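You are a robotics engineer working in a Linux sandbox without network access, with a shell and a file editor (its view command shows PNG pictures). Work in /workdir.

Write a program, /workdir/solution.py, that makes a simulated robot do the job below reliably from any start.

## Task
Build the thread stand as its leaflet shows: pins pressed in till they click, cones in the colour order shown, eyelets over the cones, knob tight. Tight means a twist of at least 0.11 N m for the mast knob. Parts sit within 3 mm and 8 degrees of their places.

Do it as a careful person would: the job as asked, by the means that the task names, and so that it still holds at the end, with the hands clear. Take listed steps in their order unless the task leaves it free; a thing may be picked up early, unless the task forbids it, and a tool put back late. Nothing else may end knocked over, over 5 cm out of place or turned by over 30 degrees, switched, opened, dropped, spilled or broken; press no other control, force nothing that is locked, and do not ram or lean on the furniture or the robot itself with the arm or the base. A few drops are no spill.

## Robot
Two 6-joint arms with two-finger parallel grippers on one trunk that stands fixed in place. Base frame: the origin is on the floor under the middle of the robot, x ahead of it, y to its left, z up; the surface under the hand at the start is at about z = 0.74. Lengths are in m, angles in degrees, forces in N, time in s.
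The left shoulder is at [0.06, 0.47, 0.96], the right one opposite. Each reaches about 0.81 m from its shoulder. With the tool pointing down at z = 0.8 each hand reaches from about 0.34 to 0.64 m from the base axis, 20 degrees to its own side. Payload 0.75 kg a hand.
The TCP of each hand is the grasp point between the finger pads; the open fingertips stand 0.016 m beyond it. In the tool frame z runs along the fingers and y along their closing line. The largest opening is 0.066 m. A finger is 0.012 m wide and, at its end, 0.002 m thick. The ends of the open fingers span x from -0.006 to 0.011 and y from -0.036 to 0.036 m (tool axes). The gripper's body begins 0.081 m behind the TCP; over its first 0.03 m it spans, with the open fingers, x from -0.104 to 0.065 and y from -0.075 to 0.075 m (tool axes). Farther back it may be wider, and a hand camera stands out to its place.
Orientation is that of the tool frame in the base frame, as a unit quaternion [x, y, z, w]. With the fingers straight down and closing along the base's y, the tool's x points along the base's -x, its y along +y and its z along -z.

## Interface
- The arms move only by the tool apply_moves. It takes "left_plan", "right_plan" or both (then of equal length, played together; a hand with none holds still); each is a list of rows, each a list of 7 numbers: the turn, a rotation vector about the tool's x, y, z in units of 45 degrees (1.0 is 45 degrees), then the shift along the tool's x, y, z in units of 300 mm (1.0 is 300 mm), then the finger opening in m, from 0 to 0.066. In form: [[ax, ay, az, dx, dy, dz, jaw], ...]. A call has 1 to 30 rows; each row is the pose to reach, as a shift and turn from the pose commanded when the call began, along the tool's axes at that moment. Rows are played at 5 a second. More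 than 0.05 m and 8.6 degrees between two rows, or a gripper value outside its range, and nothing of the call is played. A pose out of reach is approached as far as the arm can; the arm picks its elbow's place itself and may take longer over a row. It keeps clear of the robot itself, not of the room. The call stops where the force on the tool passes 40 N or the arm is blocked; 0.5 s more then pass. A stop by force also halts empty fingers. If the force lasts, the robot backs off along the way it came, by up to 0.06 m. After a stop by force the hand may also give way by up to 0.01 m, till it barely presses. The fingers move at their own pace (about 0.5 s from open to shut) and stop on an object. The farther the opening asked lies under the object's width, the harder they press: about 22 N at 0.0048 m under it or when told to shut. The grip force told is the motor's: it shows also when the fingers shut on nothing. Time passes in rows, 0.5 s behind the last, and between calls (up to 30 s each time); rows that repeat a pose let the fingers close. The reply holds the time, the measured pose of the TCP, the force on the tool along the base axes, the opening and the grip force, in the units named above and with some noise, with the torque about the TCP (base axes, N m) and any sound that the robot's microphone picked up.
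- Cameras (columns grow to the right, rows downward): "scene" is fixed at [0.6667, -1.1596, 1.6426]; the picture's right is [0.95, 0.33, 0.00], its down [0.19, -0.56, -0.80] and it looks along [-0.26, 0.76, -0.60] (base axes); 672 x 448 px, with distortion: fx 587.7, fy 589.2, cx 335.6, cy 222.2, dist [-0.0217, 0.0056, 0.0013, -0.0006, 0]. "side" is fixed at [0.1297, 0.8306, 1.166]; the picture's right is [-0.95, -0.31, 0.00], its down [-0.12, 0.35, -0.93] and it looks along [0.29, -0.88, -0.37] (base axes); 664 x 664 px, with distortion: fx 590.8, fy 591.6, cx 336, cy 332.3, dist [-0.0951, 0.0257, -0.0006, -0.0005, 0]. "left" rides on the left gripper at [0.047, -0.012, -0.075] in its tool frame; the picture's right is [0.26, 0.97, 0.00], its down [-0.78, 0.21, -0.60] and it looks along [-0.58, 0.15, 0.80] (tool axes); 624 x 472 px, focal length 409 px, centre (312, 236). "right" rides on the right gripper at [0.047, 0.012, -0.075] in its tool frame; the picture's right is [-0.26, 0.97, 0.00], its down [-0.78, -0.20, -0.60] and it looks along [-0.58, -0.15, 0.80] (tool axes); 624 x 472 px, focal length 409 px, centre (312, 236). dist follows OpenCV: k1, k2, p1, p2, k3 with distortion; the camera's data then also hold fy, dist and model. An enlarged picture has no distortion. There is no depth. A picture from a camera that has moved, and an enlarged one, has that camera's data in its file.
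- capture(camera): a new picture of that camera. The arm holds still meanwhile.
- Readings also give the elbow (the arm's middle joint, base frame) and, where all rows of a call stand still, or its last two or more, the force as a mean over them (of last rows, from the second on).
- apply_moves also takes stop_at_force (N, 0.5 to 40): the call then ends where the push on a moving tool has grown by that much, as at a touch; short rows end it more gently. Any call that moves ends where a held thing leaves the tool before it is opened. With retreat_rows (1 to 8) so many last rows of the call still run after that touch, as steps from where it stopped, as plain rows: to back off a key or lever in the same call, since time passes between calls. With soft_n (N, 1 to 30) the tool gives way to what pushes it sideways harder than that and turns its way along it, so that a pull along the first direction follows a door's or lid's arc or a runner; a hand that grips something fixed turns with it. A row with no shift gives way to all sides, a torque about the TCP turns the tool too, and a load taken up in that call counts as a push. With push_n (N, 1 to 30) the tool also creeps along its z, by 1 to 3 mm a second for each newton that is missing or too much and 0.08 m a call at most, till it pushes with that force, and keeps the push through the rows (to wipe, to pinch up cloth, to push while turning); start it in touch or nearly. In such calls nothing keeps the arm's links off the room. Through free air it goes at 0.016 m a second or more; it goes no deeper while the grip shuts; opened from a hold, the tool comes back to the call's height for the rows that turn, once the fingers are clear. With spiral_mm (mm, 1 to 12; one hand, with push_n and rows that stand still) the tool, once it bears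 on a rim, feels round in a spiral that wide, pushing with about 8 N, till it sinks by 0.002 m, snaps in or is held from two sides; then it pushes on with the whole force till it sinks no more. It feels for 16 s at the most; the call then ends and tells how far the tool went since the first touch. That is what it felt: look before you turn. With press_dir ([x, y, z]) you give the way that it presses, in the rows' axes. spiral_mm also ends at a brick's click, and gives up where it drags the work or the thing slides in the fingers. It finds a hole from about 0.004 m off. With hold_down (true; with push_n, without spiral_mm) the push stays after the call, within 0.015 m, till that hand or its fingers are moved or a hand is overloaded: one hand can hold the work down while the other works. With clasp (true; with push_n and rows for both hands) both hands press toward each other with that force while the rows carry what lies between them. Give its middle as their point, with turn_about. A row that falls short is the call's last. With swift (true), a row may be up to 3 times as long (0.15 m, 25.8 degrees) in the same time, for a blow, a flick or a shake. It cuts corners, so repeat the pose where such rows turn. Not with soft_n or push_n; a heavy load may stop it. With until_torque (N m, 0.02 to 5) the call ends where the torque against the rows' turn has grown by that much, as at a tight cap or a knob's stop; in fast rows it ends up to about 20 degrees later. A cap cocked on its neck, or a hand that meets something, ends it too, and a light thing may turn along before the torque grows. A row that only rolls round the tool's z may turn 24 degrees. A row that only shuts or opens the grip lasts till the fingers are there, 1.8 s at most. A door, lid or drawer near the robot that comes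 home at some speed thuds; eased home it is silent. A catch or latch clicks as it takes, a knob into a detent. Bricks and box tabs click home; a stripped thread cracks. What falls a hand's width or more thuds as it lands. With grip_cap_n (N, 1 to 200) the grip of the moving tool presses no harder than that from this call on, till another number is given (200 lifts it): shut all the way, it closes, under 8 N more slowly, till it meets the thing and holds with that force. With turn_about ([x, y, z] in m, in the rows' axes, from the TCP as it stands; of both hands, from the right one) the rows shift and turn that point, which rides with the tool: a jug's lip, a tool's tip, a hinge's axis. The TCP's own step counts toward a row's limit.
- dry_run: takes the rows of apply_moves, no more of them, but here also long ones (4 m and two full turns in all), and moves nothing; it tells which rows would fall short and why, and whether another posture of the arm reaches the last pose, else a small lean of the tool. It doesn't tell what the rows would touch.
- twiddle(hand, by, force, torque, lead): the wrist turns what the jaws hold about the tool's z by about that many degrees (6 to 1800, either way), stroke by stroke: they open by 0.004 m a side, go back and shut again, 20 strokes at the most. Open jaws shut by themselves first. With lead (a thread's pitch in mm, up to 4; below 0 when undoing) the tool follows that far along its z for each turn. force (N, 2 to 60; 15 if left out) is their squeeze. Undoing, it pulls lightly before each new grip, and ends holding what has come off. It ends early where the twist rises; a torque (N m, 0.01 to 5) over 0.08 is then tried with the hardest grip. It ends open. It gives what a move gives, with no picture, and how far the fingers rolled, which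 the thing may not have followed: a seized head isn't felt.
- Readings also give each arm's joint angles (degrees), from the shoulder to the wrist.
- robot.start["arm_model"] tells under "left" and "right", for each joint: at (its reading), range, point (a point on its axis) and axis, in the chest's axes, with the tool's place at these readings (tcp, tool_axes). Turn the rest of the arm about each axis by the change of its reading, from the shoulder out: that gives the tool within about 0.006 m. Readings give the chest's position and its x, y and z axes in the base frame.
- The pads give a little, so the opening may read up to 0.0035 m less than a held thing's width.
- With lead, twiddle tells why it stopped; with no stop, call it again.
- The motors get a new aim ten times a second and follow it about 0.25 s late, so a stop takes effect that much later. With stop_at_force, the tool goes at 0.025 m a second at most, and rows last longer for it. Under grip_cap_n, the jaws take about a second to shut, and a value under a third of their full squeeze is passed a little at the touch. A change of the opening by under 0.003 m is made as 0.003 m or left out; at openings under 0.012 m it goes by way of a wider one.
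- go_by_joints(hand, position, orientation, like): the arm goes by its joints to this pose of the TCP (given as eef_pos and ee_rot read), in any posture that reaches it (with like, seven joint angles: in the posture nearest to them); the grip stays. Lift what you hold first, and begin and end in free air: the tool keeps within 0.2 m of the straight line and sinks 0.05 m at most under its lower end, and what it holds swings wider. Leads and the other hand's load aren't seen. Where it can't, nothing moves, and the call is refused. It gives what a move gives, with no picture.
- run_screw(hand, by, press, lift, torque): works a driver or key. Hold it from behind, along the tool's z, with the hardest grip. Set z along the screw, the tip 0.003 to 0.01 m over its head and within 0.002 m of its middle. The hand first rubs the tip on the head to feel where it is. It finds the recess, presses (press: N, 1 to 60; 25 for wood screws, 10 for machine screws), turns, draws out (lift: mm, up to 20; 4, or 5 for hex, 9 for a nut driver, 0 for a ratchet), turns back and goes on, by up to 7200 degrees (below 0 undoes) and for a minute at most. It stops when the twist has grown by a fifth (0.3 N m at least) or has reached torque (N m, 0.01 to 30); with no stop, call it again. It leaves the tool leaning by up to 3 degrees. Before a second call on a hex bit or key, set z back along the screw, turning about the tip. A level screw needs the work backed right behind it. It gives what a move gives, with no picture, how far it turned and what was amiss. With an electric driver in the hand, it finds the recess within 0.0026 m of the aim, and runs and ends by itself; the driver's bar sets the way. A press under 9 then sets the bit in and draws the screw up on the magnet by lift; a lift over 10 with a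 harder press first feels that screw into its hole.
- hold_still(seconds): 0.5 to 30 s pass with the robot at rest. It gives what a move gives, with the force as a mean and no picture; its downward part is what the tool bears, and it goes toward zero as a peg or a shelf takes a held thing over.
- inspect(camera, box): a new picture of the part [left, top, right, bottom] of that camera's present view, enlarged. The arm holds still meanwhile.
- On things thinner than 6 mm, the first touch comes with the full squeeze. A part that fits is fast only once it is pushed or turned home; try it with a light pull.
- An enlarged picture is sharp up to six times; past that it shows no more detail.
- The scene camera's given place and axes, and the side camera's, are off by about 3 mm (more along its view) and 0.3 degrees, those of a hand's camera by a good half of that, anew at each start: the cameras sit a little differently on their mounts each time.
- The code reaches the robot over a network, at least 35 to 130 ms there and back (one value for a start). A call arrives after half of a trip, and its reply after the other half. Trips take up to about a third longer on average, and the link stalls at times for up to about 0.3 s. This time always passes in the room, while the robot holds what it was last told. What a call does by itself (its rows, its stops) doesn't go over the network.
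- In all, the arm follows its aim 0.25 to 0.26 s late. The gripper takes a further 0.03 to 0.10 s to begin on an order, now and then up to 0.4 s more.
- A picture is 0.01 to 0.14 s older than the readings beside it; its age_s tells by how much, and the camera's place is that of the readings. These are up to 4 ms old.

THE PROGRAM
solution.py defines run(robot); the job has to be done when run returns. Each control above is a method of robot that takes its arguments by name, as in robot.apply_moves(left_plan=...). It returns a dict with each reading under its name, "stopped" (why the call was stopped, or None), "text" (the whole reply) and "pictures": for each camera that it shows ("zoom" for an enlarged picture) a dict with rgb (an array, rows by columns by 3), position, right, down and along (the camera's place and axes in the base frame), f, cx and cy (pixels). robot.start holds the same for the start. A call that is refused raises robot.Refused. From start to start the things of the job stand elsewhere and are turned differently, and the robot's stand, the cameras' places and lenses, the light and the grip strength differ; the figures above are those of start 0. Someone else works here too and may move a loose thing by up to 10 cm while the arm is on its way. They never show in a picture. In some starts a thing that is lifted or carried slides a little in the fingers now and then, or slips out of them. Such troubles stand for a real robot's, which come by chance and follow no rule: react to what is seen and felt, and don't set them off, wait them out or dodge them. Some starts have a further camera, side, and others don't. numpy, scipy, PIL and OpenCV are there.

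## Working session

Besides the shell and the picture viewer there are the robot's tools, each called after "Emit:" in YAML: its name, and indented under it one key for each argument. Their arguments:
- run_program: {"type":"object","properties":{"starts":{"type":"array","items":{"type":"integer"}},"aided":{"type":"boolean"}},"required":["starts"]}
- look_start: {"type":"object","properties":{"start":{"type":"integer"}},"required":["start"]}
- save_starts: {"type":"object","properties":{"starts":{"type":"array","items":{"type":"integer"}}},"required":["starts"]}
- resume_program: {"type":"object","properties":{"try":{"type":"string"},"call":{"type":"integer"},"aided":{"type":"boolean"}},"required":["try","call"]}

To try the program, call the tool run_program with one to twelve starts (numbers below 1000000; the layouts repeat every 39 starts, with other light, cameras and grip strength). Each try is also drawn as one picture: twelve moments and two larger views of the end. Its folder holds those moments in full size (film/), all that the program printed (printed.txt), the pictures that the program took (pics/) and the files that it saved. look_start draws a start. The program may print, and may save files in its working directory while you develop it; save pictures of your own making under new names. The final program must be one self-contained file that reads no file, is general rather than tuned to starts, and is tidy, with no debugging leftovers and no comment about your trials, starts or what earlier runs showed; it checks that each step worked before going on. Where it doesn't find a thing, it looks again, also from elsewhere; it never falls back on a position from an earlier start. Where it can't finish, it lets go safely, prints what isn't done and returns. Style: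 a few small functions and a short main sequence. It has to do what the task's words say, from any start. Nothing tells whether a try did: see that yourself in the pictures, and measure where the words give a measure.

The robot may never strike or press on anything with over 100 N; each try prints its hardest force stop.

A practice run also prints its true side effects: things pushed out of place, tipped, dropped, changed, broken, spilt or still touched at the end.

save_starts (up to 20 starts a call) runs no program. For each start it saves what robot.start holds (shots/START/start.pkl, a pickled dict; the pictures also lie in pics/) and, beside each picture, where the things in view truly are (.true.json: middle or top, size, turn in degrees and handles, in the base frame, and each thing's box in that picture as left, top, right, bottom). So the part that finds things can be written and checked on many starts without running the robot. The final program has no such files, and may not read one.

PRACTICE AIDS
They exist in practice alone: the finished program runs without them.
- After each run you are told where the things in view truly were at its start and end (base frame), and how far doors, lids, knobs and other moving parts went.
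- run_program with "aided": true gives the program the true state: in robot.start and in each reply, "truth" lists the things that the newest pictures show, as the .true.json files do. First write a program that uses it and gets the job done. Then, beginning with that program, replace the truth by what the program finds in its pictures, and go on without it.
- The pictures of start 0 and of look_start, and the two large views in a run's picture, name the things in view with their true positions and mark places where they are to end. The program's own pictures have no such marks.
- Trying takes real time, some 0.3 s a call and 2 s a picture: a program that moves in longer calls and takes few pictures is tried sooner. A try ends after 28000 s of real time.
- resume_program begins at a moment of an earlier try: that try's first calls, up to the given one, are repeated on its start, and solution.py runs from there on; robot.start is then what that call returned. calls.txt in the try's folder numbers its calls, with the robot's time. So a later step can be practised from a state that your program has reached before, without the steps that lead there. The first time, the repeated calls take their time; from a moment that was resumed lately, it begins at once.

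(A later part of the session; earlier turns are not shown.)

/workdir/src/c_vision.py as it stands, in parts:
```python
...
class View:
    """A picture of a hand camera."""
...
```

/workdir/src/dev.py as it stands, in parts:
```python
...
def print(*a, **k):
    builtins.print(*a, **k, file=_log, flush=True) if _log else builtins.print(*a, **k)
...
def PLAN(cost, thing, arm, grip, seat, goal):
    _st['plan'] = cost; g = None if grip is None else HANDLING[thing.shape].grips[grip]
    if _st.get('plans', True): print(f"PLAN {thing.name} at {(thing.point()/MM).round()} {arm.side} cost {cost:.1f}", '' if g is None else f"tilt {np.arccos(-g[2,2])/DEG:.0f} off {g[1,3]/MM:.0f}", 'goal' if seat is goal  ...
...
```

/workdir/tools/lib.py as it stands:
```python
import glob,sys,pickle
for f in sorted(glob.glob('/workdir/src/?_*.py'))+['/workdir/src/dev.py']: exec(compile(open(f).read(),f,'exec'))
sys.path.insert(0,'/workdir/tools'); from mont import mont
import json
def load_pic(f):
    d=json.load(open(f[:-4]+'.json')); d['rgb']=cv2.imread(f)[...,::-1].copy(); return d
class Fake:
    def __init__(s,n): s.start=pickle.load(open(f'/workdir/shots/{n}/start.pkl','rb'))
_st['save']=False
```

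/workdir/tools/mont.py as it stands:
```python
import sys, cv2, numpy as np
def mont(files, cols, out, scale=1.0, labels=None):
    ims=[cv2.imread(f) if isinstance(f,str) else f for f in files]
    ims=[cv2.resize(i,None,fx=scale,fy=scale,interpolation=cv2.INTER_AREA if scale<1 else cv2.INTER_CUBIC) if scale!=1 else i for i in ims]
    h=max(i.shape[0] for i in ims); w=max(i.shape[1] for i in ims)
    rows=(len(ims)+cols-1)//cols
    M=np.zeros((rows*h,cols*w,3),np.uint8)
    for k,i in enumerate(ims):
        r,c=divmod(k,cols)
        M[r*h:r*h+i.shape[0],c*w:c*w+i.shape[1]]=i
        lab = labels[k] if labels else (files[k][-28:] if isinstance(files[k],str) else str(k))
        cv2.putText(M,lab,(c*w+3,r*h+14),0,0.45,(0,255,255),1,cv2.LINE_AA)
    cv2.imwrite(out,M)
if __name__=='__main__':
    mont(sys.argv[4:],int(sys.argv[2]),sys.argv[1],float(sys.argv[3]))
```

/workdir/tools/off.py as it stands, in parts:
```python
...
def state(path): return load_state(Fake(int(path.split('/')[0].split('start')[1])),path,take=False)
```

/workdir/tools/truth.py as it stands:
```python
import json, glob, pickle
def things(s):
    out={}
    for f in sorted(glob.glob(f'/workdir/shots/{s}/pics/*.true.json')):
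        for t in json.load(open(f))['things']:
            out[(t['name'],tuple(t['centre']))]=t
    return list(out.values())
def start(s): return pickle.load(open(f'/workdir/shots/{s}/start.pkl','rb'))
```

```bash
cd /workdir; sort -k2 -n /tmp/mon.txt | tail -1; cat > tools/brief.sh <<'EOF'
#!/bin/bash
# brief.sh RUNPREFIX : steps, plans and troubles
for d in /workdir/runs/$1*; do echo "== $(basename $d)"; grep -E "^(STEP|PLAN|Trying|Stopped|The thread|missing)|truth|STOPPED" $d/log.txt | sed -E 's/ +/ /g; s/ cpu [0-9]+ wall/ w/; s/^PLAN [a-z ]+ at / /; s/\.\]/]/g; s/\. / /g; s/ off 0//; s/goal \[[^]]*\]/goal/; s/cost //' | cut -c1-${2:-150} | awk '/^STEP/{printf "\n%s",$0; next} /^ \[/{printf "%s;",$0; next} {printf "\n   %s",$0}'; echo; done
EOF
chmod +x tools/brief.sh; tools/brief.sh 037 | grep -v "truth"
```

```text
== 037_start0

STEP 1 pin w 206 [ 489 -283 744] right 0.5 tilt 28 goal;
STEP 2 pin w 296 [ 490 -333 744] right 0.5 tilt 28 goal;
STEP 3 pin w 367 [ 492 -382 744] right 0.5 tilt 28 goal;
STEP 4 pin w 461 [ 492 -433 744] right 0.6 tilt 37 goal;
STEP 5 felt pad w 559 [ 311 -317 740] right 0.3 tilt 12 goal;
   Trying again: the felt pad does not go in.
   Stopped: no way to bring the felt pad to its place Not done: mast, felt pad, felt pad, felt pad, felt pad, cone holder, cone holder, cone holder, cone
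== 037_start19

   missing ['cream cone']
STEP 1 bobbin w 292 [559 -66 740] right 0.6 tilt 24 goal;
STEP 2 pin w 334 [ 538 -197 744] right 2.1 tilt 55 goal;
   Trying again: the pin is not where it should be.
   Stopped: no way to bring the pin to its place Not done: mast, pin, pin, pin, pin, felt pad, felt pad, felt pad, felt pad, cone holder, cone holder, co
== 037_start2

STEP 1 bobbin w 219 [550 -47 740] right 0.8 tilt 24 goal;
STEP 2 pin w 284 [ 529 -327 744] right 0.6 tilt 28 goal;
STEP 3 pin w 347 [ 526 -378 744] right 0.5 tilt 28 goal;
STEP 4 pin w 406 [ 522 -427 744] right 0.5 tilt 28 goal;
STEP 5 pin w 493 [ 519 -477 744] right 0.6 tilt 37 goal;
STEP 6 felt pad w 564 [ 430 -297 740] right 0.4 tilt 12 goal;
   381.2 r STOPPED p [437.9 -22 829.7] F [-2.5 -3.1 -0.7] M [0.03, 0.02, -0.03] gap 0.0493 1.6 stopped in row 4 (right hand): the held thing left the too
   Trying again: the felt pad slipped out.
   Trying again: the felt pad is not where it should be.
   Trying again: the felt pad is not where it should be.
   Trying again: the felt pad is not where it should be.
   Trying again: the felt pad is not where it should be.
   Trying again: the felt pad is not where it should be.
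   Trying again: the felt pad is not where it should be.
   Trying again: the felt pad is not where it should be.
   Stopped: the felt pad is not in its place Not done: mast, felt pad, felt pad, felt pad, felt pad, cone holder, cone holder, cone holder, cone holder, 
== 037_start23

STEP 1 bobbin w 226 [629 40 740] left 1.7 tilt 41 goal;
STEP 2 pin w 277 [ 547 -179 744] right 4.1 tilt 37 relay [ 0 -43 9]; [492 43 749] left 0.5 tilt 28 goal;
STEP 3 pin w 390 [ 546 -228 744] right 2.2 tilt 55 goal;
STEP 4 pin w 464 [ 546 -278 744] right 0.8 tilt 37 goal;
STEP 5 pin w 529 [ 545 -329 744] right 0.6 tilt 28 goal;
STEP 6 felt pad w 592 [340 -97 740] left 0.5 tilt 24 goal;
STEP 7 felt pad w 672 [ 373 -184 740] right 1.2 tilt 48 goal;
STEP 8 felt pad w 793 [ 410 -279 740] right 3.5 tilt 12 relay [-180 -40 0]; [312 48 740] left 0.3 tilt 12 goal;
STEP 9 felt pad w 929 [ 441 -394 740] right 0.4 tilt 24 goal;
   Trying again: the felt pad is not where it should be.
   Trying again: the felt pad is not where it should be.
   647.7 r STOPPED p [489.2 -43.4 839.2] F [-6.5 -5.9 -1 ] M [0.04, -0.03, -0.02] gap 0.05 3.0 stopped in row 2 (right hand): the held thing left the too
   Trying again: the felt pad slipped out.
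   Trying again: the felt pad is not where it should be.
   Trying again: the felt pad is not where it should be.
   Stopped: no way to bring the felt pad to its place Not done: mast, felt pad, cone holder, cone holder, cone holder, cone holder, pink cone, red cone, 
== 037_start28

STEP 1 knob w 216 [652 242 740] left 1.0 tilt 33 goal;
STEP 2 pin w 272 [ 633 -184 744] right 4.5 tilt 37 relay [ 0 -43 9];
   Trying again: the pin is not home.
STEP 3 pin w 424 [ 631 -234 744] right 4.5 tilt 37 relay [ 0 -43 9]; [540 38 748] left 0.6 tilt 28 goal;
STEP 4 pin w 532 [ 630 -284 744] right 1.1 tilt 37 goal;
STEP 5 pin w 596 [ 628 -334 744] right 0.6 tilt 28 goal;
STEP 6 felt pad w 660 [367 88 740] left 0.4 tilt 12 goal;
STEP 7 felt pad w 755 [374 -98 740] left 0.9 tilt 33 goal;
   534.9 l STOPPED p [521.8 46.7 847.2] F [-2.8 3.2 0.8] M [-0.04, 0.02, 0.05] gap 0.0412 5.5 stopped in row 7 (left hand): the held thing left the tool;
   Trying again: the felt pad slipped out.
   Stopped: no way to bring the felt pad to its place Not done: mast, felt pad, felt pad, felt pad, cone holder, cone holder, cone holder, cone holder, p
== 037_start3

   missing ['felt pad']
STEP 1 pin w 283 [ 545 -228 744] right 1.6 tilt 46 goal;
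STEP 2 pin w 358 [ 547 -278 744] right 0.7 tilt 28 goal;
STEP 3 pin w 424 [ 549 -328 744] right 0.5 tilt 28 goal;
STEP 4 pin w 509 [ 550 -378 744] right 0.6 tilt 28 goal;
STEP 5 felt pad w 568 [333 -72 740] left 0.5 tilt 24 goal;
STEP 6 felt pad w 666 [ 445 -522 740] right 0.4 tilt 24 goal;
   Trying again: the felt pad is not where it was.
   Trying again: the felt pad is not where it should be.
   Trying again: the felt pad is not where it should be.
   Trying again: the felt pad is not where it was.
   Trying again: the felt pad is not where it was.
   Trying again: the felt pad is not where it was.
   Trying again: the felt pad is not where it was.
   Trying again: the felt pad is not where it was.
   Stopped: the felt pad is not in its place Not done: mast, felt pad, felt pad, felt pad, cone holder, cone holder, cone holder, cone holder, pink cone,
== 037_start34

STEP 1 pin w 220 [ 538 -109 744] left 2.6 tilt 62 goal;
STEP 2 pin w 367 [ 540 -158 744] right 3.0 tilt 62 goal;
STEP 3 pin w 451 [ 542 -208 744] right 0.9 tilt 37 goal;
STEP 4 pin w 525 [ 543 -258 744] right 0.6 tilt 28 goal;
STEP 5 felt pad w 585 [303 -28 740] left 0.3 tilt 12 goal;
STEP 6 felt pad w 668 [ 285 -111 740] left 0.5 tilt 24 goal;
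STEP 7 felt pad w 782 [ 430 -197 740] right 3.5 tilt 12 relay [-180 -120 0]; [261 21 739] left 0.3 tilt 12 goal;
STEP 8 felt pad w 923 [ 438 -302 740] right 0.4 tilt 24 goal;
   Trying again: the felt pad is not where it should be.
   Trying again: the felt pad is not where it should be.
   Trying again: the felt pad is not where it was.
   Trying again: the felt pad is not where it was.
   Trying again: the felt pad is not where it was.
   Trying again: the felt pad is not where it was.
   Trying again: the felt pad is not where it was.
   Trying again: the felt pad is not where it was.
   Stopped: the felt pad is not in its place Not done: mast, felt pad, cone holder, cone holder, cone holder, cone holder, pink cone, red cone, purple co
== 037_start7

STEP 1 bobbin w 232 [514 -97 740] right 0.3 tilt 12 goal;
STEP 2 pin w 289 [ 452 -223 744] right 1.3 tilt 46 goal;
STEP 3 pin w 359 [ 460 -273 744] right 0.5 tilt 28 goal;
STEP 4 pin w 430 [ 467 -321 744] right 0.5 tilt 28 goal;
STEP 5 pin w 498 [ 473 -371 744] right 0.6 tilt 37 goal;
STEP 6 felt pad w 647 [240 15 740] left 0.3 tilt 12 goal;
STEP 7 felt pad w 732 [ 349 -186 740] right 0.3 tilt 12 goal;
STEP 8 felt pad w 824 [ 651 -223 740] right 3.8 tilt 24 relay [-180 -40 0]; [213 -5 740] left 0.2 tilt 12 goal;
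   Trying again: the fingers do not get round the felt pad.
   Trying again: the fingers do not get round the felt pad.
   Trying again: the fingers do not get round the felt pad.
   Trying again: the fingers do not get round the felt pad.
   Trying again: the fingers do not get round the felt pad.
   Trying again: the fingers do not get round the felt pad.
   Trying again: the fingers do not get round the felt pad.
   Stopped: the felt pad is not in its place Not done: mast, felt pad, felt pad, cone holder, cone holder, cone holder, cone holder, pink cone, red cone,sort: cannot read: /tmp/mon.txt: No such file or directory
```

```bash
cd /workdir; cat > tools/step.sh <<'EOF'
#!/bin/bash
# step.sh RUN STEP [lines] [width] : log of one step, good fits of other things dropped
awk -v s="STEP $2 " 'index($0,"STEP ")==1{on=index($0,s)==1; if(on) name=$3=="felt"?"pad":$3=="cone"?"holder":$3=="guide"?"bar":$4=="cone"?$3:$3} on && !/not in view/ && (!/^   fit/ || index($0,name))' /workdir/runs/$1/log.txt | sed -E 's/ M \[[^]]*\]//; s/ +/ /g; s/ sd \[[^]]*\]//; s/\[ /[/g; s/ \]/]/g; s/felt pad/pad/; s/share //; s/ n [0-9]+//' | head -${3:-60} | cut -c1-${4:-140}
EOF
chmod +x tools/step.sh; tools/step.sh 037_start0 5 75
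```

```text
STEP 5 pad cpu 70 wall 559
PLAN pad at [311. -317. 740.] right cost 0.3 tilt 12 off 0 goal [0. 0. 18.]
 fit 551 r pad 0.94 w 0.5 d [0.2 -0. 0.] [0. -0. -0.] 
 fit 553 r pad 0.83 w 2.4 d [0.1 -0. -0.7] [-0.1 0. 0.1] 
 fit 555 r pad 0.79 w 0.9 d [0. -0. -0.2] [-0. 0. 0.3] 
 fit 556 r pad 0.81 w 0.5 d [-0. 0. -0.] [-0. 0. 0.2] 
343.5 r settle p [308.3 -316.5 771.] err [-1.2 -0.9 -0.4] [-0.1 0.1 -0.] F [1.4 -0.3 2.] gap 0.0659 0.0 
345.2 r settle p [310.2 -315.9 771.4] err [0.7 -0.3 0.] [0.1 0.1 -0.1] F [0.5 -0.2 1.9] gap 0.0659 0.0 
346.6 r lower 0.4 p [309.9 -315.9 759.3] err [0.3 -0.3 0.4] [0.2 0.1 -0.1] F [1.4 -1.2 1.8] gap 0.0659 0.0 
348.1 r gripped p [307.7 -316.2 758.3] F [0.23 -0.43 1.96] gap 0.0551 4.1 
 watch left merit 2.28 az 149 el -7 dist 0.21
 fit 559 r pad 0.70 w 1.8 d [2.3 -0.5 -1.9] [0.3 -3.3 0.2] 
 fit 564 l pad 0.27 w 2.9 d [0.3 -0.2 -0.8] [-0.3 -0.6 0.3] FAIL
 fit 567 r pad 0.75 w 0.3 d [0.1 -0. -0.] [0. -0.1 0.1] 
 fit 570 l pad 0.19 w 1.2 d [0. 0.1 0.3] [0.1 0.1 -0.1] FAIL
 fit 571 r pad 0.70 w 0.3 d [-0. -0. -0.] [-0. -0. 0.1] 
 fit 572 l pad 0.26 w 3.1 d [0.3 -0.2 -0.6] [-0.2 -0.4 0.5] FAIL
 where pad [0.8 3.5 98.1] lean [-1.5 -3.4] yaw 56.9 own [-1.6 -0.5 2.3 -0.4 -3.4 -0.4]
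367.3 r settle p [393. -14.2 872.6] err [0.7 0.5 0.7] [0. -0.5 -0.2] F [1.3 0. 2.2] gap 0.0518 2.3 
368.6 r lower 2.3 p [392.8 -13.3 864.2] err [0.6 1.5 2.3] [0.4 0. 0.4] F [0.3 0.5 5.] gap 0.0522 2.3 
369.4 r lower 1.8 p [392.9 -13.9 863.8] err [0.7 0.8 1.8] [0.2 -0.1 -0.] F [0.1 -0.1 2.8] gap 0.0522 2.4 
 fit 574 r pad 0.62 w 5.2 d [0. 0.5 2.3] [1.4 -13.7 0.3] 
 fit 579 l pad 0.45 w 4.5 d [-0.2 0.2 1.2] [0.1 0.9 -0.1] 
 fit 581 r pad 0.63 w 1.8 d [0.1 -0. -0.6] [0.4 -1.5 0.4] 
 fit 584 l pad 0.43 w 3.3 d [-0.3 0.1 0.6] [0.2 0.9 -0.2] 
 fit 585 r pad 0.54 w 0.9 d [0. -0.1 -0.1] [0. 0. -0.] 
 fit 586 l pad 0.56 w 2.5 d [-0. 0. 0.3] [0. -0.1 -0.] 
 where pad [-0.1 0.6 83.] lean [-5.9 -12.2] yaw 56.2 own [-0.7 -0.3 -0.7 -2.6 -16.8 -0.5]
 fit 588 r pad 0.75 w 4.2 d [-0.2 0. -0.7] [1.7 -9.8 0.9] 
 fit 593 l pad 0.41 w 3.8 d [-0.3 -0. 0.3] [-0.3 1.9 -1.4] 
 fit 595 r pad 0.78 w 2.2 d [0.2 0. -0.2] [0.7 -1.7 0.4] 
 fit 598 l pad 0.25 w 2.0 d [0. -0. 0.1] [0.1 0.8 -0.8] FAIL
 fit 599 r pad 0.75 w 1.2 d [-0.1 -0. -0.] [0.2 -0.1 0.2] 
 fit 600 l pad 0.32 w 2.1 d [-0.1 -0.1 -0.1] [-0. 0.4 -0.6] FAIL
 where pad [0.7 -0.3 94.3] lean [-3.2 -9.4] yaw 55.7 own [0.2 -0.4 -0. -5. -26.5 -0.2]
379.5 r settle p [382.1 -26.7 855.8] err [-13.7 -19.4 -11.4] [-0.5 0.5 0.] F [-3. -3.8 0.1] gap 0.0518 2.0 
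381.6 r settle p [383.7 -28.3 853.7] err [-12.2 -21. -13.5] [-0.8 0.3 -0.1] F [2.8 2.1 -2.4] gap 0.0518 2.5 
383.7 r settle p [383.1 -25.5 863.4] err [-12.8 -18.2 -3.7] [0.1 -0.1 0.] F [0.8 0.7 -1.3] gap 0.0518 2.4 
385.7 r settle p [382.2 -26.4 863.4] err [-13.7 -19. -3.8] [-0.2 0.1 -0.] F [-1.3 -2.2 -0.2] gap 0.0518 1.9 
386.6 r lower 7.7 p [382.1 -26.1 864.9] err [-13.8 -18.8 7.7] [-0.1 0.1 -0.] F [-0.1 -2.8 -1.1] gap 0.0518 2.5 
388.8 r lower 9.8 p [380.9 -23.8 867.] err [-15. -16.5 9.8] [0.1 -0.2 0.5] F [-0.5 -0.2 -0.3] gap 0.0518 2.7 
390.9 r lower -0.9 p [378.8 -25.7 856.3] err [-17.1 -18.4 -0.9] [-0.7 0.5 0.4] F [-0.7 -0.9 -2.1] gap 0.0518 2.3 
 fit 604 r pad 0.42 w 3.6 d [2. -0.5 3.] [-0.3 -6.6 0.2] 
 fit 609 l pad 0.09 w 1.4 d [0.1 0. -0.4] [0.4 -1.5 0.1] FAIL
 fit 612 r pad 0.56 w 0.8 d [0. -0.1 0.3] [-0.2 -0.4 -0.] 
 fit 615 l pad 0.18 w 2.6 d [0.2 0.1 -0.6] [0.7 -2.3 0.1] FAIL
 fit 616 r pad 0.37 w 0.9 d [-0.1 -0.1 -0.] [-0.1 0.2 0.] FAIL
 fit 617 l pad 0.14 w 1.7 d [0.2 0. -0.6] [0.3 -1.6 0.] FAIL
 where pad [-15.2 -17.1 80.3] lean [-3.6 -5.] yaw 56.5 own [-0.5 -1.1 -3.7 -4.6 -33.5 0.]
396.4 r lower 79.6 p [367.5 -40.8 857.3] err [-27.6 -33.2 79.6] [0.1 -0. 0.6] F [-4.6 -3.7 1.6] gap 0.0518 2.6 
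399.0 r lower 77.7 p [367.8 -39.7 855.4] err [-27.3 -32.2 77.7] [0.2 -0.2 0.5] F [-2.8 -4.7 1.8] gap 0.0518 3.1 
401.5 r lower 74.7 p [366.7 -39.7 852.4] err [-28.5 -32.2 74.7] [0.2 0.2 0.7] F [-4.4 -5.3 0.9] gap 0.0518 2.8 
404.7 r lower 75.9 p [367.8 -39.2 853.6] err [-27.3 -31.7 75.9] [0.2 -0.3 0.6] F [-2.7 -4.6 1.1] gap 0.0518 2.0 
407.1 r lower 75.2 p [367.5 -39. 852.9] err [-27.6 -31.5 75.2] [0.3 -0.2 0.6] F [-3.3 -5. 1.1] gap 0.0518 3.0 
410.0 r lower 73.4 p [366.9 -38. 851.1] err [-28.2 -30.5 73.4] [0.7 -0.2 0.9] F [0.5 1.7 1.3] gap 0.0518 2.5 
 fit 622 r pad 0.49 w 3.1 d [0.4 0.2 -1.7] [0.2 -9. -0.] 
 fit 627 l pad 0.19 w 3.3 d [0. 0.1 0.9] [0.6 -0.6 0.6] FAIL
 fit 631 r pad 0.61 w 0.6 d [0. 0. 0.5] [0. 0. 0.1] 
 fit 634 l pad 0.19 w 2.0 d [-0. 0.1 0.6] [-0.3 -0.8 0.4] FAIL
 fit 635 r pad 0.48 w 1.6 d [0. 0.1 -0.5] [0. -1.1 -0.] 
 fit 636 l pad 0.19 w 2.7 d [-0.1 0.1 0.7] [0.4 -0.1 0.3] FAIL
 where pad [-29. -34.5 87.] lean [-5.3 -8.3] yaw 56.8 own [-0.8 -0.8 -2.1 -4.9 -43.6 0.4]
416.2 r settle p [354.3 -67. 855.7] err [-42. -61.1 1.7] [0.4 -0.5 0.] F [1.2 -0.6 0.5] gap 0.0518 3.0 
417.1 r settle p [354.3 -66.9 855.7] err [-42.1 -61. 1.7] [0.5 -0.4 0.1] F [-2. -3.3 0.2] gap 0.0518 2.5 
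419.3 r settle p [355.1 -67.5 853.9] err [-41.3 -61.6 -0.1] [0.2 -0.1 0.1] F [-4.6 -6.4 0.2] gap 0.0518 2.3 
421.4 r settle p [354.9 -67.7 850.8] err [-41.5 -61.8 -3.3] [0. -0. 0.] F [-3.4 -6. 1.7] gap 0.0518 2.3 
424.2 r lower 6.3 p [356.2 -65. 850.4] err [-40.2 -59.1 6.3] [0.8 -0.3 0.3] F [-0.4 -1. 1.9] gap 0.0518 2.2 
426.5 r lower -3.1 p [355.3 -66.3 841.] err [-41. -60.3 -3.1] [0.2 -0.1 0.1] F [3.1 4.4 -1.4] gap 0.0518 2.4 
 fit 639 r pad 0.77 w 5.7 d [1.1 0.5 -1.4] [3.1 -13.8 0.9] 
 fit 644 l pad 0.27 w 0.3 d [-0. -0. -0.1] [0. 0.1 0.] FAIL
 fit 647 r pad 0.63 w 1.4 d [-0.1 0.1 0.3] [0.5 -1.1 0.3] 
 fit 650 l pad 0.14 w 1.3 d [0.1 0.1 0.3] [0. -0.5 0.4] FAIL
 fit 651 r pad 0.82 w 1.1 d [0.1 0. -0.1] [0. 0.2 -0.3] 
 fit 652 l pad 0.30 w 0.5 d [0. -0. 0.1] [0.1 -0. 0.2] FAIL
 where pad [-41.4 -59.2 64.5] lean [-5.1 -14.3] yaw 56.6 own [-1.3 -0.5 -1. -8.3 -58.4 -0.6]
```

```bash
cd /workdir; tools/step.sh 037_start2 6 42 | grep -v "^ fit" ; tools/step.sh 037_start28 7 60 | grep -v "^ fit"; tools/step.sh 037_start23 9 120 | grep -v "^ fit" | head -40
```

```text
STEP 6 pad cpu 81 wall 564
PLAN pad at [430. -297. 740.] right cost 0.4 tilt 12 off 0 goal [0. 0. 18.]
344.1 r settle p [427.6 -295.5 770.2] err [-0.5 -0.1 -1.1] [-0.2 0.2 -0.2] F [0.6 -0.7 1.3] gap 0.0655 0.0 
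345.2 r lower 0.9 p [428.5 -295.1 759.7] err [0.3 0.3 0.9] [0.1 -0.3 0.4] F [1.1 0.4 1.9] gap 0.0655 0.0 
347.2 r gripped p [429. -295.8 759.1] F [0.72 0.56 1.96] gap 0.0525 7.4 
 watch left merit 2.38 az 100 el 8 dist 0.21
 where pad [1.9 4.2 102.5] lean [1.6 1.8] yaw 48.6 own [-3.2 -0.7 0.9 0.1 2.9 -0.1]
363.3 r settle p [435.9 -22.4 870.3] err [-0.2 0.4 0.5] [0.1 -0.3 -0.4] F [-0.5 -1.2 1.2] gap 0.0506 3.9 
364.4 r lower 3.3 p [436.7 -21.5 863.1] err [0.6 1.3 3.3] [0.5 -0.3 0.3] F [-1.1 0. 2.6] gap 0.0508 4.7 
365.2 r lower 1.4 p [436.9 -22.7 861.2] err [0.8 0.1 1.4] [0.1 0.1 0.2] F [-5.8 -6.1 0.4] gap 0.0506 3.9 
 where pad [0.6 -0.1 75.] lean [-5. -6.8] yaw 47.7 own [-1.6 -0.6 5. -0.2 -5.3 0.6]
371.8 r lower 69.7 p [440.8 -18.2 858.9] err [2.3 1.9 69.7] [0.5 -0.5 0.4] F [-6.1 -7. 4.5] gap 0.0504 3.4 
373.3 r lower 66.5 p [441.5 -18.3 855.7] err [2.9 1.8 66.5] [0.7 -0.8 0.4] F [-1. -1.9 7.5] gap 0.0512 5.2 
375.1 r lower 64.2 p [441.5 -17.7 853.4] err [3. 2.5 64.2] [1. -0.8 0.1] F [1.6 0.6 7.5] gap 0.0517 3.6 
376.5 r lower 61.0 p [441.1 -18.1 850.2] err [2.6 2. 61.] [0.9 -0.8 0.] F [1.8 2.6 6.8] gap 0.0519 3.7 
377.9 r lower 57.6 p [441.2 -18.1 846.8] err [2.6 2.1 57.6] [1. -0.8 -0.1] F [3. 3.1 8.7] gap 0.0523 5.0 
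379.2 r lower 56.0 p [441.7 -17.4 845.2] err [3.2 2.8 56.] [1.2 -1. 0.2] F [1.7 2.8 10.1] gap 0.0525 5.1 
381.2 r STOPPED p [437.9 -22. 829.7] F [-2.5 -3.1 -0.7] gap 0.0493 1.6 stopped in row 4 (right hand): the held thing left the tool; the comm
Trying again: the pad slipped out.
381.2 r MISHAP pad p [437.9 -22. 829.7] F [-2.5 -3.1 -0.7] gap 0.0493 1.6 stopped in row 4 (right hand): the held thing left the tool; the c
 believed [437. -24. 805.] text: time_s: 381.2 left_eef_pos: [0.4206, 0.093, 0.8721] left_ee_rot: [0.57, 0.664, -0.313, 0.369] left_contact_
 truth [('pad', [0.44, -0.023, 0.846], [0.058, 0.055, 0.008], 155.0), ('felt pad', [0.435, -0.39, 0.744], [0.058, 0.055, 0.008], -90.0), ('f
STATE mishap662 call 244
PLAN pad at [439. -24. 922.] right cost 0.4 goal [0. 0. 18.]
 watch left merit 2.29 az 105 el 20 dist 0.21
STEP 7 pad cpu 85 wall 755
PLAN pad at [374. -98. 740.] left cost 0.9 tilt 33 off 0 goal [0. 0. 18.]
496.3 l settle p [372.8 -100.6 778.7] err [-0.6 -4.4 7.5] [-1. -0.1 -0.] F [-5.5 7.5 1.9] gap 0.0642 0.0 
497.9 l settle p [374.2 -96.7 770.4] err [0.8 -0.5 -0.8] [0.1 -0.4 -0.2] F [-5.5 8. 2.9] gap 0.0642 0.2 
499.0 l lower -0.9 p [373.9 -97.3 757.8] err [0.5 -1.1 -0.9] [0.1 0.1 0.2] F [-5.1 7.8 1.3] gap 0.0642 0.0 
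500.4 l gripped p [374.8 -98.3 758.5] F [-3.17 4.58 2.27] gap 0.0544 6.3 
 watch right merit 1.96 az -124 el -4 dist 0.24
 where pad [2.3 4.3 99.1] lean [-1.4 0.7] yaw -7.6 own [1.1 0.1 -0.4 0.5 -1.5 -0.1]
514.3 l settle p [538.6 39.8 867.] err [0.5 1. -2.7] [0.3 -0. 0.1] F [-1.2 1.6 1.5] gap 0.0528 1.7 
515.2 l lower 3.7 p [539. 38.2 863.4] err [1. -0.6 3.7] [-0.5 -0.2 0.2] F [3. -2.5 4.2] gap 0.0529 2.3 
516.0 l lower 2.1 p [538.4 39.5 861.8] err [0.3 0.7 2.1] [0.1 -0.1 0.2] F [-4.1 4.6 3.2] gap 0.0529 2.6 
516.8 l lower 1.8 p [538.2 39.3 861.5] err [0.1 0.5 1.8] [0.2 -0.1 -0.] F [-3.6 5. 3.6] gap 0.053 3.6 
 where pad [1.7 0.4 80.5] lean [-17. 5.4] yaw -8.9 own [0.5 0.4 -0.7 3.8 -19.4 -0.7]
534.9 l STOPPED p [521.8 46.7 847.2] F [-2.8 3.2 0.8] gap 0.0412 5.5 stopped in row 7 (left hand): the held thing left the tool; the command
Trying again: the pad slipped out.
534.9 l MISHAP pad p [521.8 46.7 847.2] F [-2.8 3.2 0.8] gap 0.0412 5.5 stopped in row 7 (left hand): the held thing left the tool; the comm
 believed [519. 48. 828.] text: time_s: 534.9 left_eef_pos: [0.5237, 0.0488, 0.8496] left_ee_rot: [0.057, 0.99, 0.038, 0.123] left_contact_f
 truth [('pad', [0.541, 0.128, 0.766], [0.058, 0.055, 0.008], 145.0), ('felt pad', [0.52, -0.236, 0.744], [0.058, 0.055, 0.008], -92.0), ('f
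STATE mishap783 call 368
Stopped: no way to bring the pad to its place. Not done: mast, felt pad, felt pad, felt pad, cone holder, cone holder, cone holder, cone hol
STEP 9 pad cpu 107 wall 929
PLAN pad at [441. -394. 740.] right cost 0.4 tilt 24 off 0 goal [0. 0. 18.]
591.1 r settle p [444.3 -392.2 772.] err [1.8 0.3 -0.5] [0.3 -0. -0.3] F [1.2 0.2 2.2] gap 0.0643 0.0 
592.7 r settle p [441. -392.4 772.1] err [-1.5 0. -0.4] [-0.3 0.2 0.2] F [-0.7 -0.3 2.1] gap 0.0643 0.0 
594.3 r settle p [442.2 -392.2 772.2] err [-0.3 0.2 -0.3] [0.1 -0. -0.] F [1.1 0.5 1.7] gap 0.0643 0.0 
595.8 r lower 1.6 p [443.5 -392. 761.6] err [1. 0.5 1.6] [0.2 -0.3 0.] F [-4.2 -2.8 1.7] gap 0.0643 0.1 
596.6 r lower 1.3 p [443.2 -392.3 761.3] err [0.7 0.2 1.3] [-0. -0.2 -0.1] F [-3.7 -2. 1.4] gap 0.0643 0.1 
597.8 r gripped p [442.8 -392.4 760.3] F [-3.29 -1.98 1.86] gap 0.0545 6.6 
 watch left merit 2.40 az 97 el 20 dist 0.19
 where pad [2.3 2.2 101.] lean [-0.4 -2.] yaw 48.8 own [-1.4 -1.5 1.3 -1.2 -1. -0.8]
614.5 r settle p [488.1 -43.1 871.5] err [-0.2 0.6 0.8] [0.3 -0. -0.6] F [1. 0.7 2.1] gap 0.0512 2.6 
615.9 r lower 3.4 p [488.6 -42.9 864.1] err [0.4 0.8 3.4] [0.1 -0.4 0.5] F [-1.7 -1.2 1.8] gap 0.0515 2.4 
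617.2 r lower 1.1 p [488.7 -45.2 861.8] err [0.4 -1.5 1.1] [-0.3 -0. 0.2] F [-0.2 -1.6 2.8] gap 0.0497 2.0 
Trying again: the pad is not where it should be.
617.2 r MISHAP pad p [489. -45.1 861.9] F [-0.2 -1.6 2.8] gap 0.0497 2.0 
 believed [492. -44. 841.] text: time_s: 617.2 left_eef_pos: [0.4971, 0.0546, 0.9147] left_ee_rot: [0.598, 0.644, -0.326, 0.349] left_contac
 truth [('pad', [0.491, 0.042, 0.766], [0.058, 0.055, 0.008], 162.0), ('felt pad', [0.492, 0.129, 0.766], [0.058, 0.055, 0.008], 71.0), ('fe
STATE mishap800 call 389
PLAN pad at [494. -42. 940.] right cost 0.1 goal [0. 0. 18.]
 watch left merit 2.15 az 87 el 20 dist 0.23
Trying again: the pad is not where it should be.
621.8 r MISHAP pad p [491.2 -42.2 885.5] F [1.1 1.4 2.4] gap 0.0489 2.9 
 believed [494. -41. 865.] text: time_s: 621.8 left_eef_pos: [0.4973, 0.0543, 0.9148] left_ee_rot: [0.598, 0.643, -0.326, 0.349] left_contac
 truth [('pad', [0.491, 0.042, 0.766], [0.058, 0.055, 0.008], 162.0), ('felt pad', [0.492, 0.129, 0.766], [0.058, 0.055, 0.008], 71.0), ('fe
STATE mishap819 call 397
PLAN pad at [493. -42. 963.] right cost 0.1 goal [0. 0. 18.]
 watch left merit 2.35 az 94 el 18 dist 0.20
 where pad [2.1 1.9 97.1] lean [-10.2 -8.9] yaw 46.3 own [-0.9 -1.8 6.7 0.5 -14.6 0.1]
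634.9 r settle p [491. -41.3 878.] err [-0.1 0.1 1.6] [0.1 -0.3 -0.2] F [1.5 2.4 2.8] gap 0.0489 3.6 
636.0 r lower -3.8 p [489.1 -42.6 862.6] err [-2.1 -1.2 -3.8] [-0.5 0.7 0.3] F [-9.1 -8.1 -1.4] gap 0.0489 3.0 
 where pad [-1.8 -0.4 74.8] lean [1. 1.2] yaw 47.2 own [-1.8 -1.7 5.7 1. -13.8 1.2]
639.5 r lower 68.2 p [491.9 -41.3 858.4] err [1.7 1.1 68.2] [0.6 -0.4 0.4] F [7.6 8.3 3.3] gap 0.0491 3.5 
640.9 r lower 66.4 p [493. -41.1 856.6] err [2.8 1.4 66.4] [0.8 -0.8 0.2] F [1.7 0.8 8.9] gap 0.0498 5.6 
642.8 r lower 62.3 p [492.8 -41.1 852.5] err [2.5 1.4 62.3] [0.7 -0.9 0.] F [1.9 0.6 7.6] gap 0.0501 3.6 
644.7 r lower 60.8 p [492.2 -39.6 851.] err [2. 2.9 60.8] [1.1 -0.7 -0.] F [1. 1.3 7.2] gap 0.051 5.2 
646.6 r lower 55.8 p [491.6 -41.3 846.] err [1.4 1.2 55.8] [0.4 -0.5 0.] F [1. 0.1 10.] gap 0.0521 5.5 
647.7 r STOPPED p [489.2 -43.4 839.2] F [-6.5 -5.9 -1.] gap 0.05 3.0 stopped in row 2 (right hand): the held thing left the tool; the comman
Trying again: the pad slipped out.
647.7 r MISHAP pad p [489.2 -43.4 839.2] F [-6.5 -5.9 -1.] gap 0.05 3.0 stopped in row 2 (right hand): the held thing left the tool; the com
 believed [490. -45. 814.] text: time_s: 647.7 left_eef_pos: [0.4999, 0.0677, 0.9138] left_ee_rot: [0.612, 0.626, -0.337, 0.346] left_contac
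```

```bash
cd /workdir; python tools/mont.py view/a.png 4 .5 $(for n in 559 564 567 570 574 579 581 584 588 593 595 598; do echo runs/037_start0/fits/$n.jpg; done)
```

```text
(no output)
```

View /workdir/view/a.png

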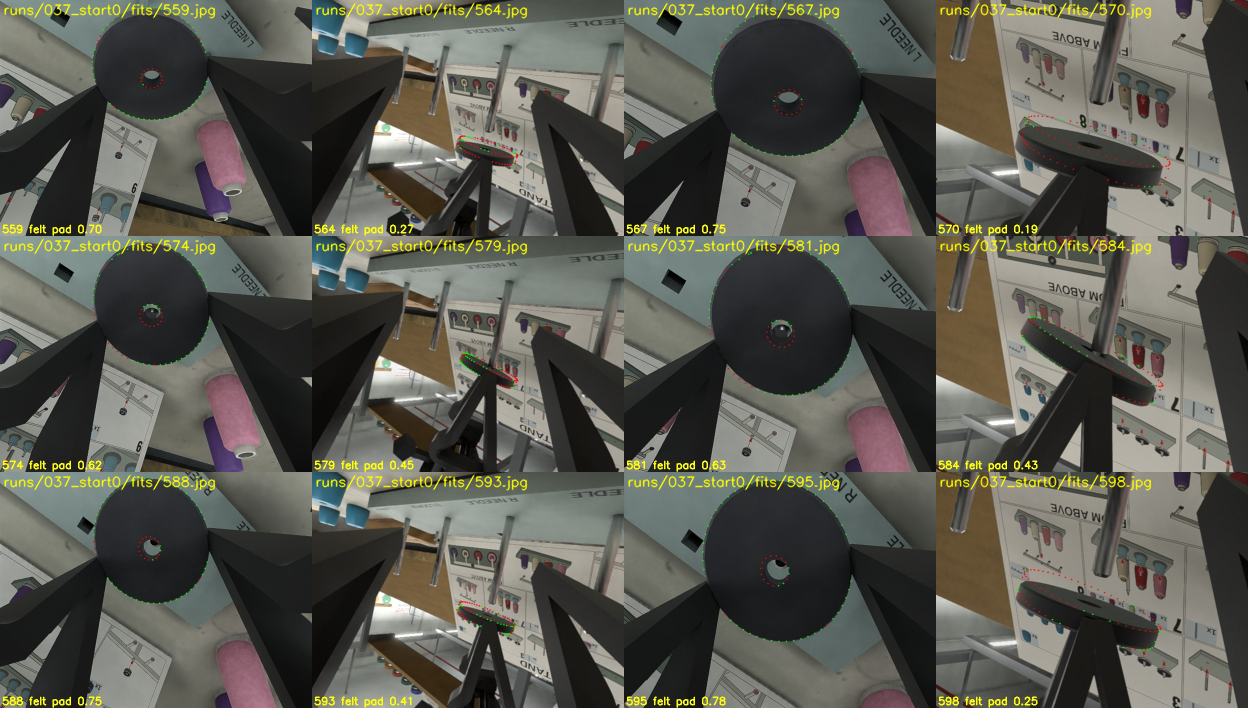

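```bash
cd /workdir; cat tools/shapefit.py; ls runs/037_start0/pics | sed -n '1,12p;150,175p' | tr '\n' ' '; cat runs/037_start0/pics/$(ls runs/037_start0/pics | grep zoom.json | head -1); grep -n "STATE" runs/037_start0/log.txt; sed -n '208,226p' runs/037_start0/calls.txt | tr '\n' ';'
```

```text
exec(open('/workdir/tools/lib.py').read())
from scipy.optimize import least_squares
from scipy.spatial import cKDTree
class Still(View):
    def __init__(s,e,dark=0):
        s.tag,s.rgb,s.f,s.centre,s.T=e[:5]; s.image=cv2.GaussianBlur(s.rgb.astype(np.float32),(0,0),.8); s.size=np.array(s.rgb.shape[1::-1])
        s.clear=1-cv2.dilate(cv2.morphologyEx((s.image.max(2)<dark).astype(np.uint8),cv2.MORPH_OPEN,np.ones((21,21),np.uint8)),np.ones((9,9),np.uint8))
    def shows(s,P,but=None):
        uv=s.pixels(P); return (s.sample(s.clear,uv)>0)&((uv>3)&(uv<s.size-4)).all(1)
    def onz(s,uv,z):
        r=s.T[:3,:3]@np.r_[(np.array(uv)-s.centre)/s.f,1]; return s.T[:3,3]+r*(z-s.T[2,3])/r[2]
def shapefit(views,build,p0,sig,T0,s0=(3,3,.4,.1,.1,.01),reaches=(14,10,7,5,4,3)):
    p0=np.array(p0,float); p=p0.copy(); s0=np.array(s0)*np.repeat([MM,DEG],3); Ts=[]; th=lambda p:SimpleNamespace(shape=build(*p))
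    for v in views:
        T=inv(v.T)@T0; ch,_,sh=align(v,th(p),T,np.diag(s0**2)); Ts.append(ch/s0)
    x=np.r_[0*p,np.concatenate(Ts)]; n=len(p)
    def outl(x,k): return views[k].edges(th(p0+x[:n]*sig),inv(views[k].T)@T0@twist(x[n+6*k:n+6*k+6]*s0))
    for reach in reaches:
        G=[]
        for k,v in enumerate(views):
            _,uv,nn,t=outl(x,k); m,w=nearest_edges(v,uv,nn,t,reach); G.append((uv+nn*m[:,None],nn,w))
        def res(x):
            r=[x*.5]
            for k,(g,nn,w) in enumerate(G):
                _,uv,n2,_=outl(x,k); i=cKDTree(np.c_[uv,n2*30]).query(np.c_[g,nn*30])[1]; r.append(((g-uv[i])*unit(n2[i]+nn)).sum(1)*w)
            return np.concatenate(r)
        x=least_squares(res,x,loss='soft_l1',f_scale=.7,diff_step=None,x_scale=1,max_nfev=12,jac=lambda x:slopes(res,x,2e-3)).x
    ims=[]
    for k,v in enumerate(views):
        im=np.clip(v.rgb[...,::-1]*1.2,0,255).astype(np.uint8)
        for q in outl(x,k)[1]: cv2.circle(im,(int(q[0]*16),int(q[1]*16)),20,(0,255,255),-1,cv2.LINE_AA,4)
        ims.append(im)
    print(views[0].tag,(p0+x[:n]*sig).round(2),'pose',[(x[n+6*k:n+6*k+6]*s0/np.repeat([MM,DEG],3)).round(1) for k in range(len(views))])
    return ims
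000_left.json 000_left.png 000_right.json 000_right.png 000_scene.json 000_scene.png 000_side.json 000_side.png 003_left.json 003_left.png 006_left.json 006_left.png 196_right.png 197_left.json 197_left.png 198_zoom.json 198_zoom.png 199_zoom.json 199_zoom.png 205_right.json 205_right.png 206_left.json 206_left.png 207_zoom.json 207_zoom.png 208_zoom.json 208_zoom.png 210_right.json 210_right.png 211_left.json 211_left.png 212_zoom.json 212_zoom.png 213_zoom.json 213_zoom.png 219_right.json 219_right.png 220_left.json {"position": [0.4672, -0.1931, 0.8928], "right": [0.9925, 0.0814, 0.0914], "down": [-0.0456, -0.4477, 0.893], "along": [0.1137, -0.8905, -0.4406], "f": 923.4, "cx": 320.2, "cy": 489.8, "age_s": 0.035}2:STATE s0 call 37
64:STATE s1 call 74
121:STATE s2 call 109
205:STATE s3 call 158
304:STATE s4 call 208
1136:STATE mishap1067 call 521
208 333.3 s apply_moves;209 340.6 s apply_moves;210 340.8 s capture;211 341.1 s inspect;212 343.5 s apply_moves;213 345.2 s apply_moves;214 346.6 s apply_moves;215 348.1 s apply_moves;216 350.2 s apply_moves;217 355.8 s apply_moves;218 363.6 s apply_moves;219 363.7 s capture;220 363.9 s capture;221 364.5 s inspect;222 364.6 s inspect;223 367.3 s apply_moves;224 368.6 s apply_moves;225 369.4 s apply_moves;226 369.6 s capture;
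```

```bash
cd /workdir; cat > tools/an38.py <<'EOF'
exec(open('/workdir/tools/off.py').read())
ims=[]
for f in ['037_start0/pics/221_zoom','037_start0/pics/222_zoom']:
    im=cv2.imread(f'runs/{f}.png'); ims.append((255*(im/255)**.5).astype(np.uint8))
cv2.imwrite('view/a.png',np.hstack(ims))
# back-project the own view's outline onto the pad's top plane
c=state('037_start0/s4'); arm=c.arms[1]
for run,n,gap in [('037_start0',221,.0518)]:
    v=View(arm,load_pic(f'runs/{run}/pics/{n}_zoom.png'))
    g=(v.image.max(2)<75).astype(np.uint8); print(v.f,v.centre)
EOF
python tools/an38.py
```

```text
1127.9 [404.6 650.8]
```

View /workdir/view/a.png

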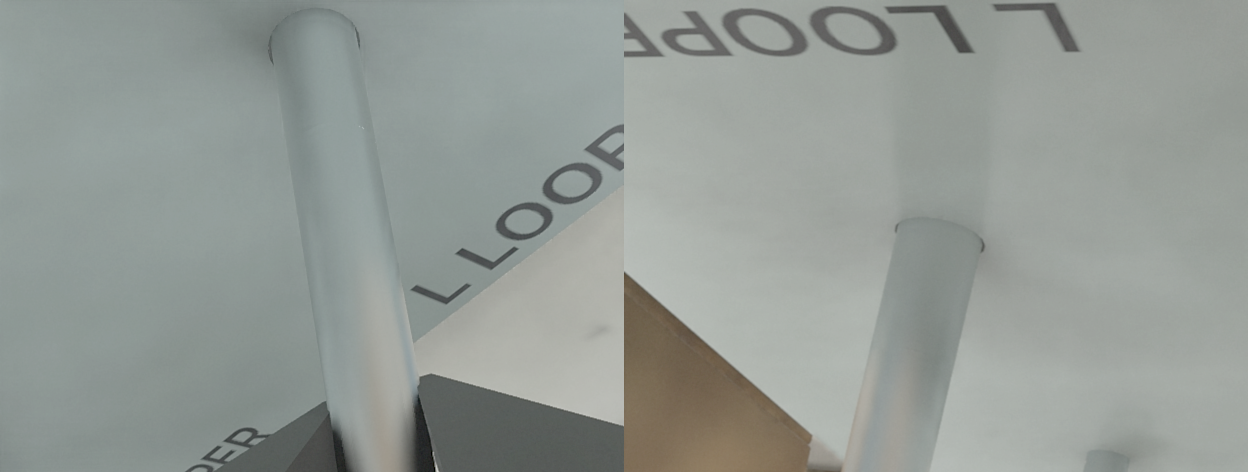

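```bash
cd /workdir; ls runs/037_start0/pics/*.png | xargs -n1 basename | sed 's/.png//' | sed -n '1,24p;95,135p' | tr '\n' ' '; echo; grep -E "capture|inspect" runs/037_start0/calls.txt | awk '{print $1 substr($4,1,1)}' | sed -n '1,20p;91,131p' | tr '\n' ' '; ls runs/037_start0/pics/*.png | wc -l;  grep -cE "capture|inspect" runs/037_start0/calls.txt
```

```text
000_left 000_right 000_scene 000_side 003_left 006_left 008_left 010_left 013_left 015_left 018_left 020_left 022_left 025_right 027_right 030_right 032_right 035_right 037_right 040_right 042_right 044_right 047_right 048_zoom 239_right 240_zoom 249_right 250_left 251_zoom 252_zoom 257_right 258_left 259_zoom 260_zoom 262_right 263_left 264_zoom 265_zoom 274_right 275_left 276_zoom 277_zoom 286_right 287_left 288_zoom 289_zoom 296_right 297_left 298_zoom 299_zoom 317_right 318_left 319_zoom 320_zoom 346_right 347_left 348_zoom 349_zoom 351_right 352_left 353_zoom 354_zoom 366_right 367_left 368_zoom 
3c 5c 7c 9c 11c 13c 15c 17c 19c 21c 23c 25c 27c 29c 31c 33c 35c 37c 39c 40i 210c 211i 219c 220c 221i 222i 226c 227c 228i 229i 231c 232c 233i 234i 242c 243c 244i 245i 253c 254c 255i 256i 263c 264c 265i 266i 281c 282c 283i 284i 307c 308c 309i 310i 312c 313c 314i 315i 326c 327c 328i 217
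213
```

```bash
cd /workdir; cat > tools/an38.py <<'EOF'
import cv2,numpy as np
ims=[]
for f in ['037_start0/pics/251_zoom','037_start0/pics/252_zoom']:
    im=cv2.imread(f'runs/{f}.png'); ims.append((255*(im/255)**.5).astype(np.uint8))
cv2.imwrite('view/a.png',np.hstack(ims))
EOF
python tools/an38.py
```

```text
(no output)
```

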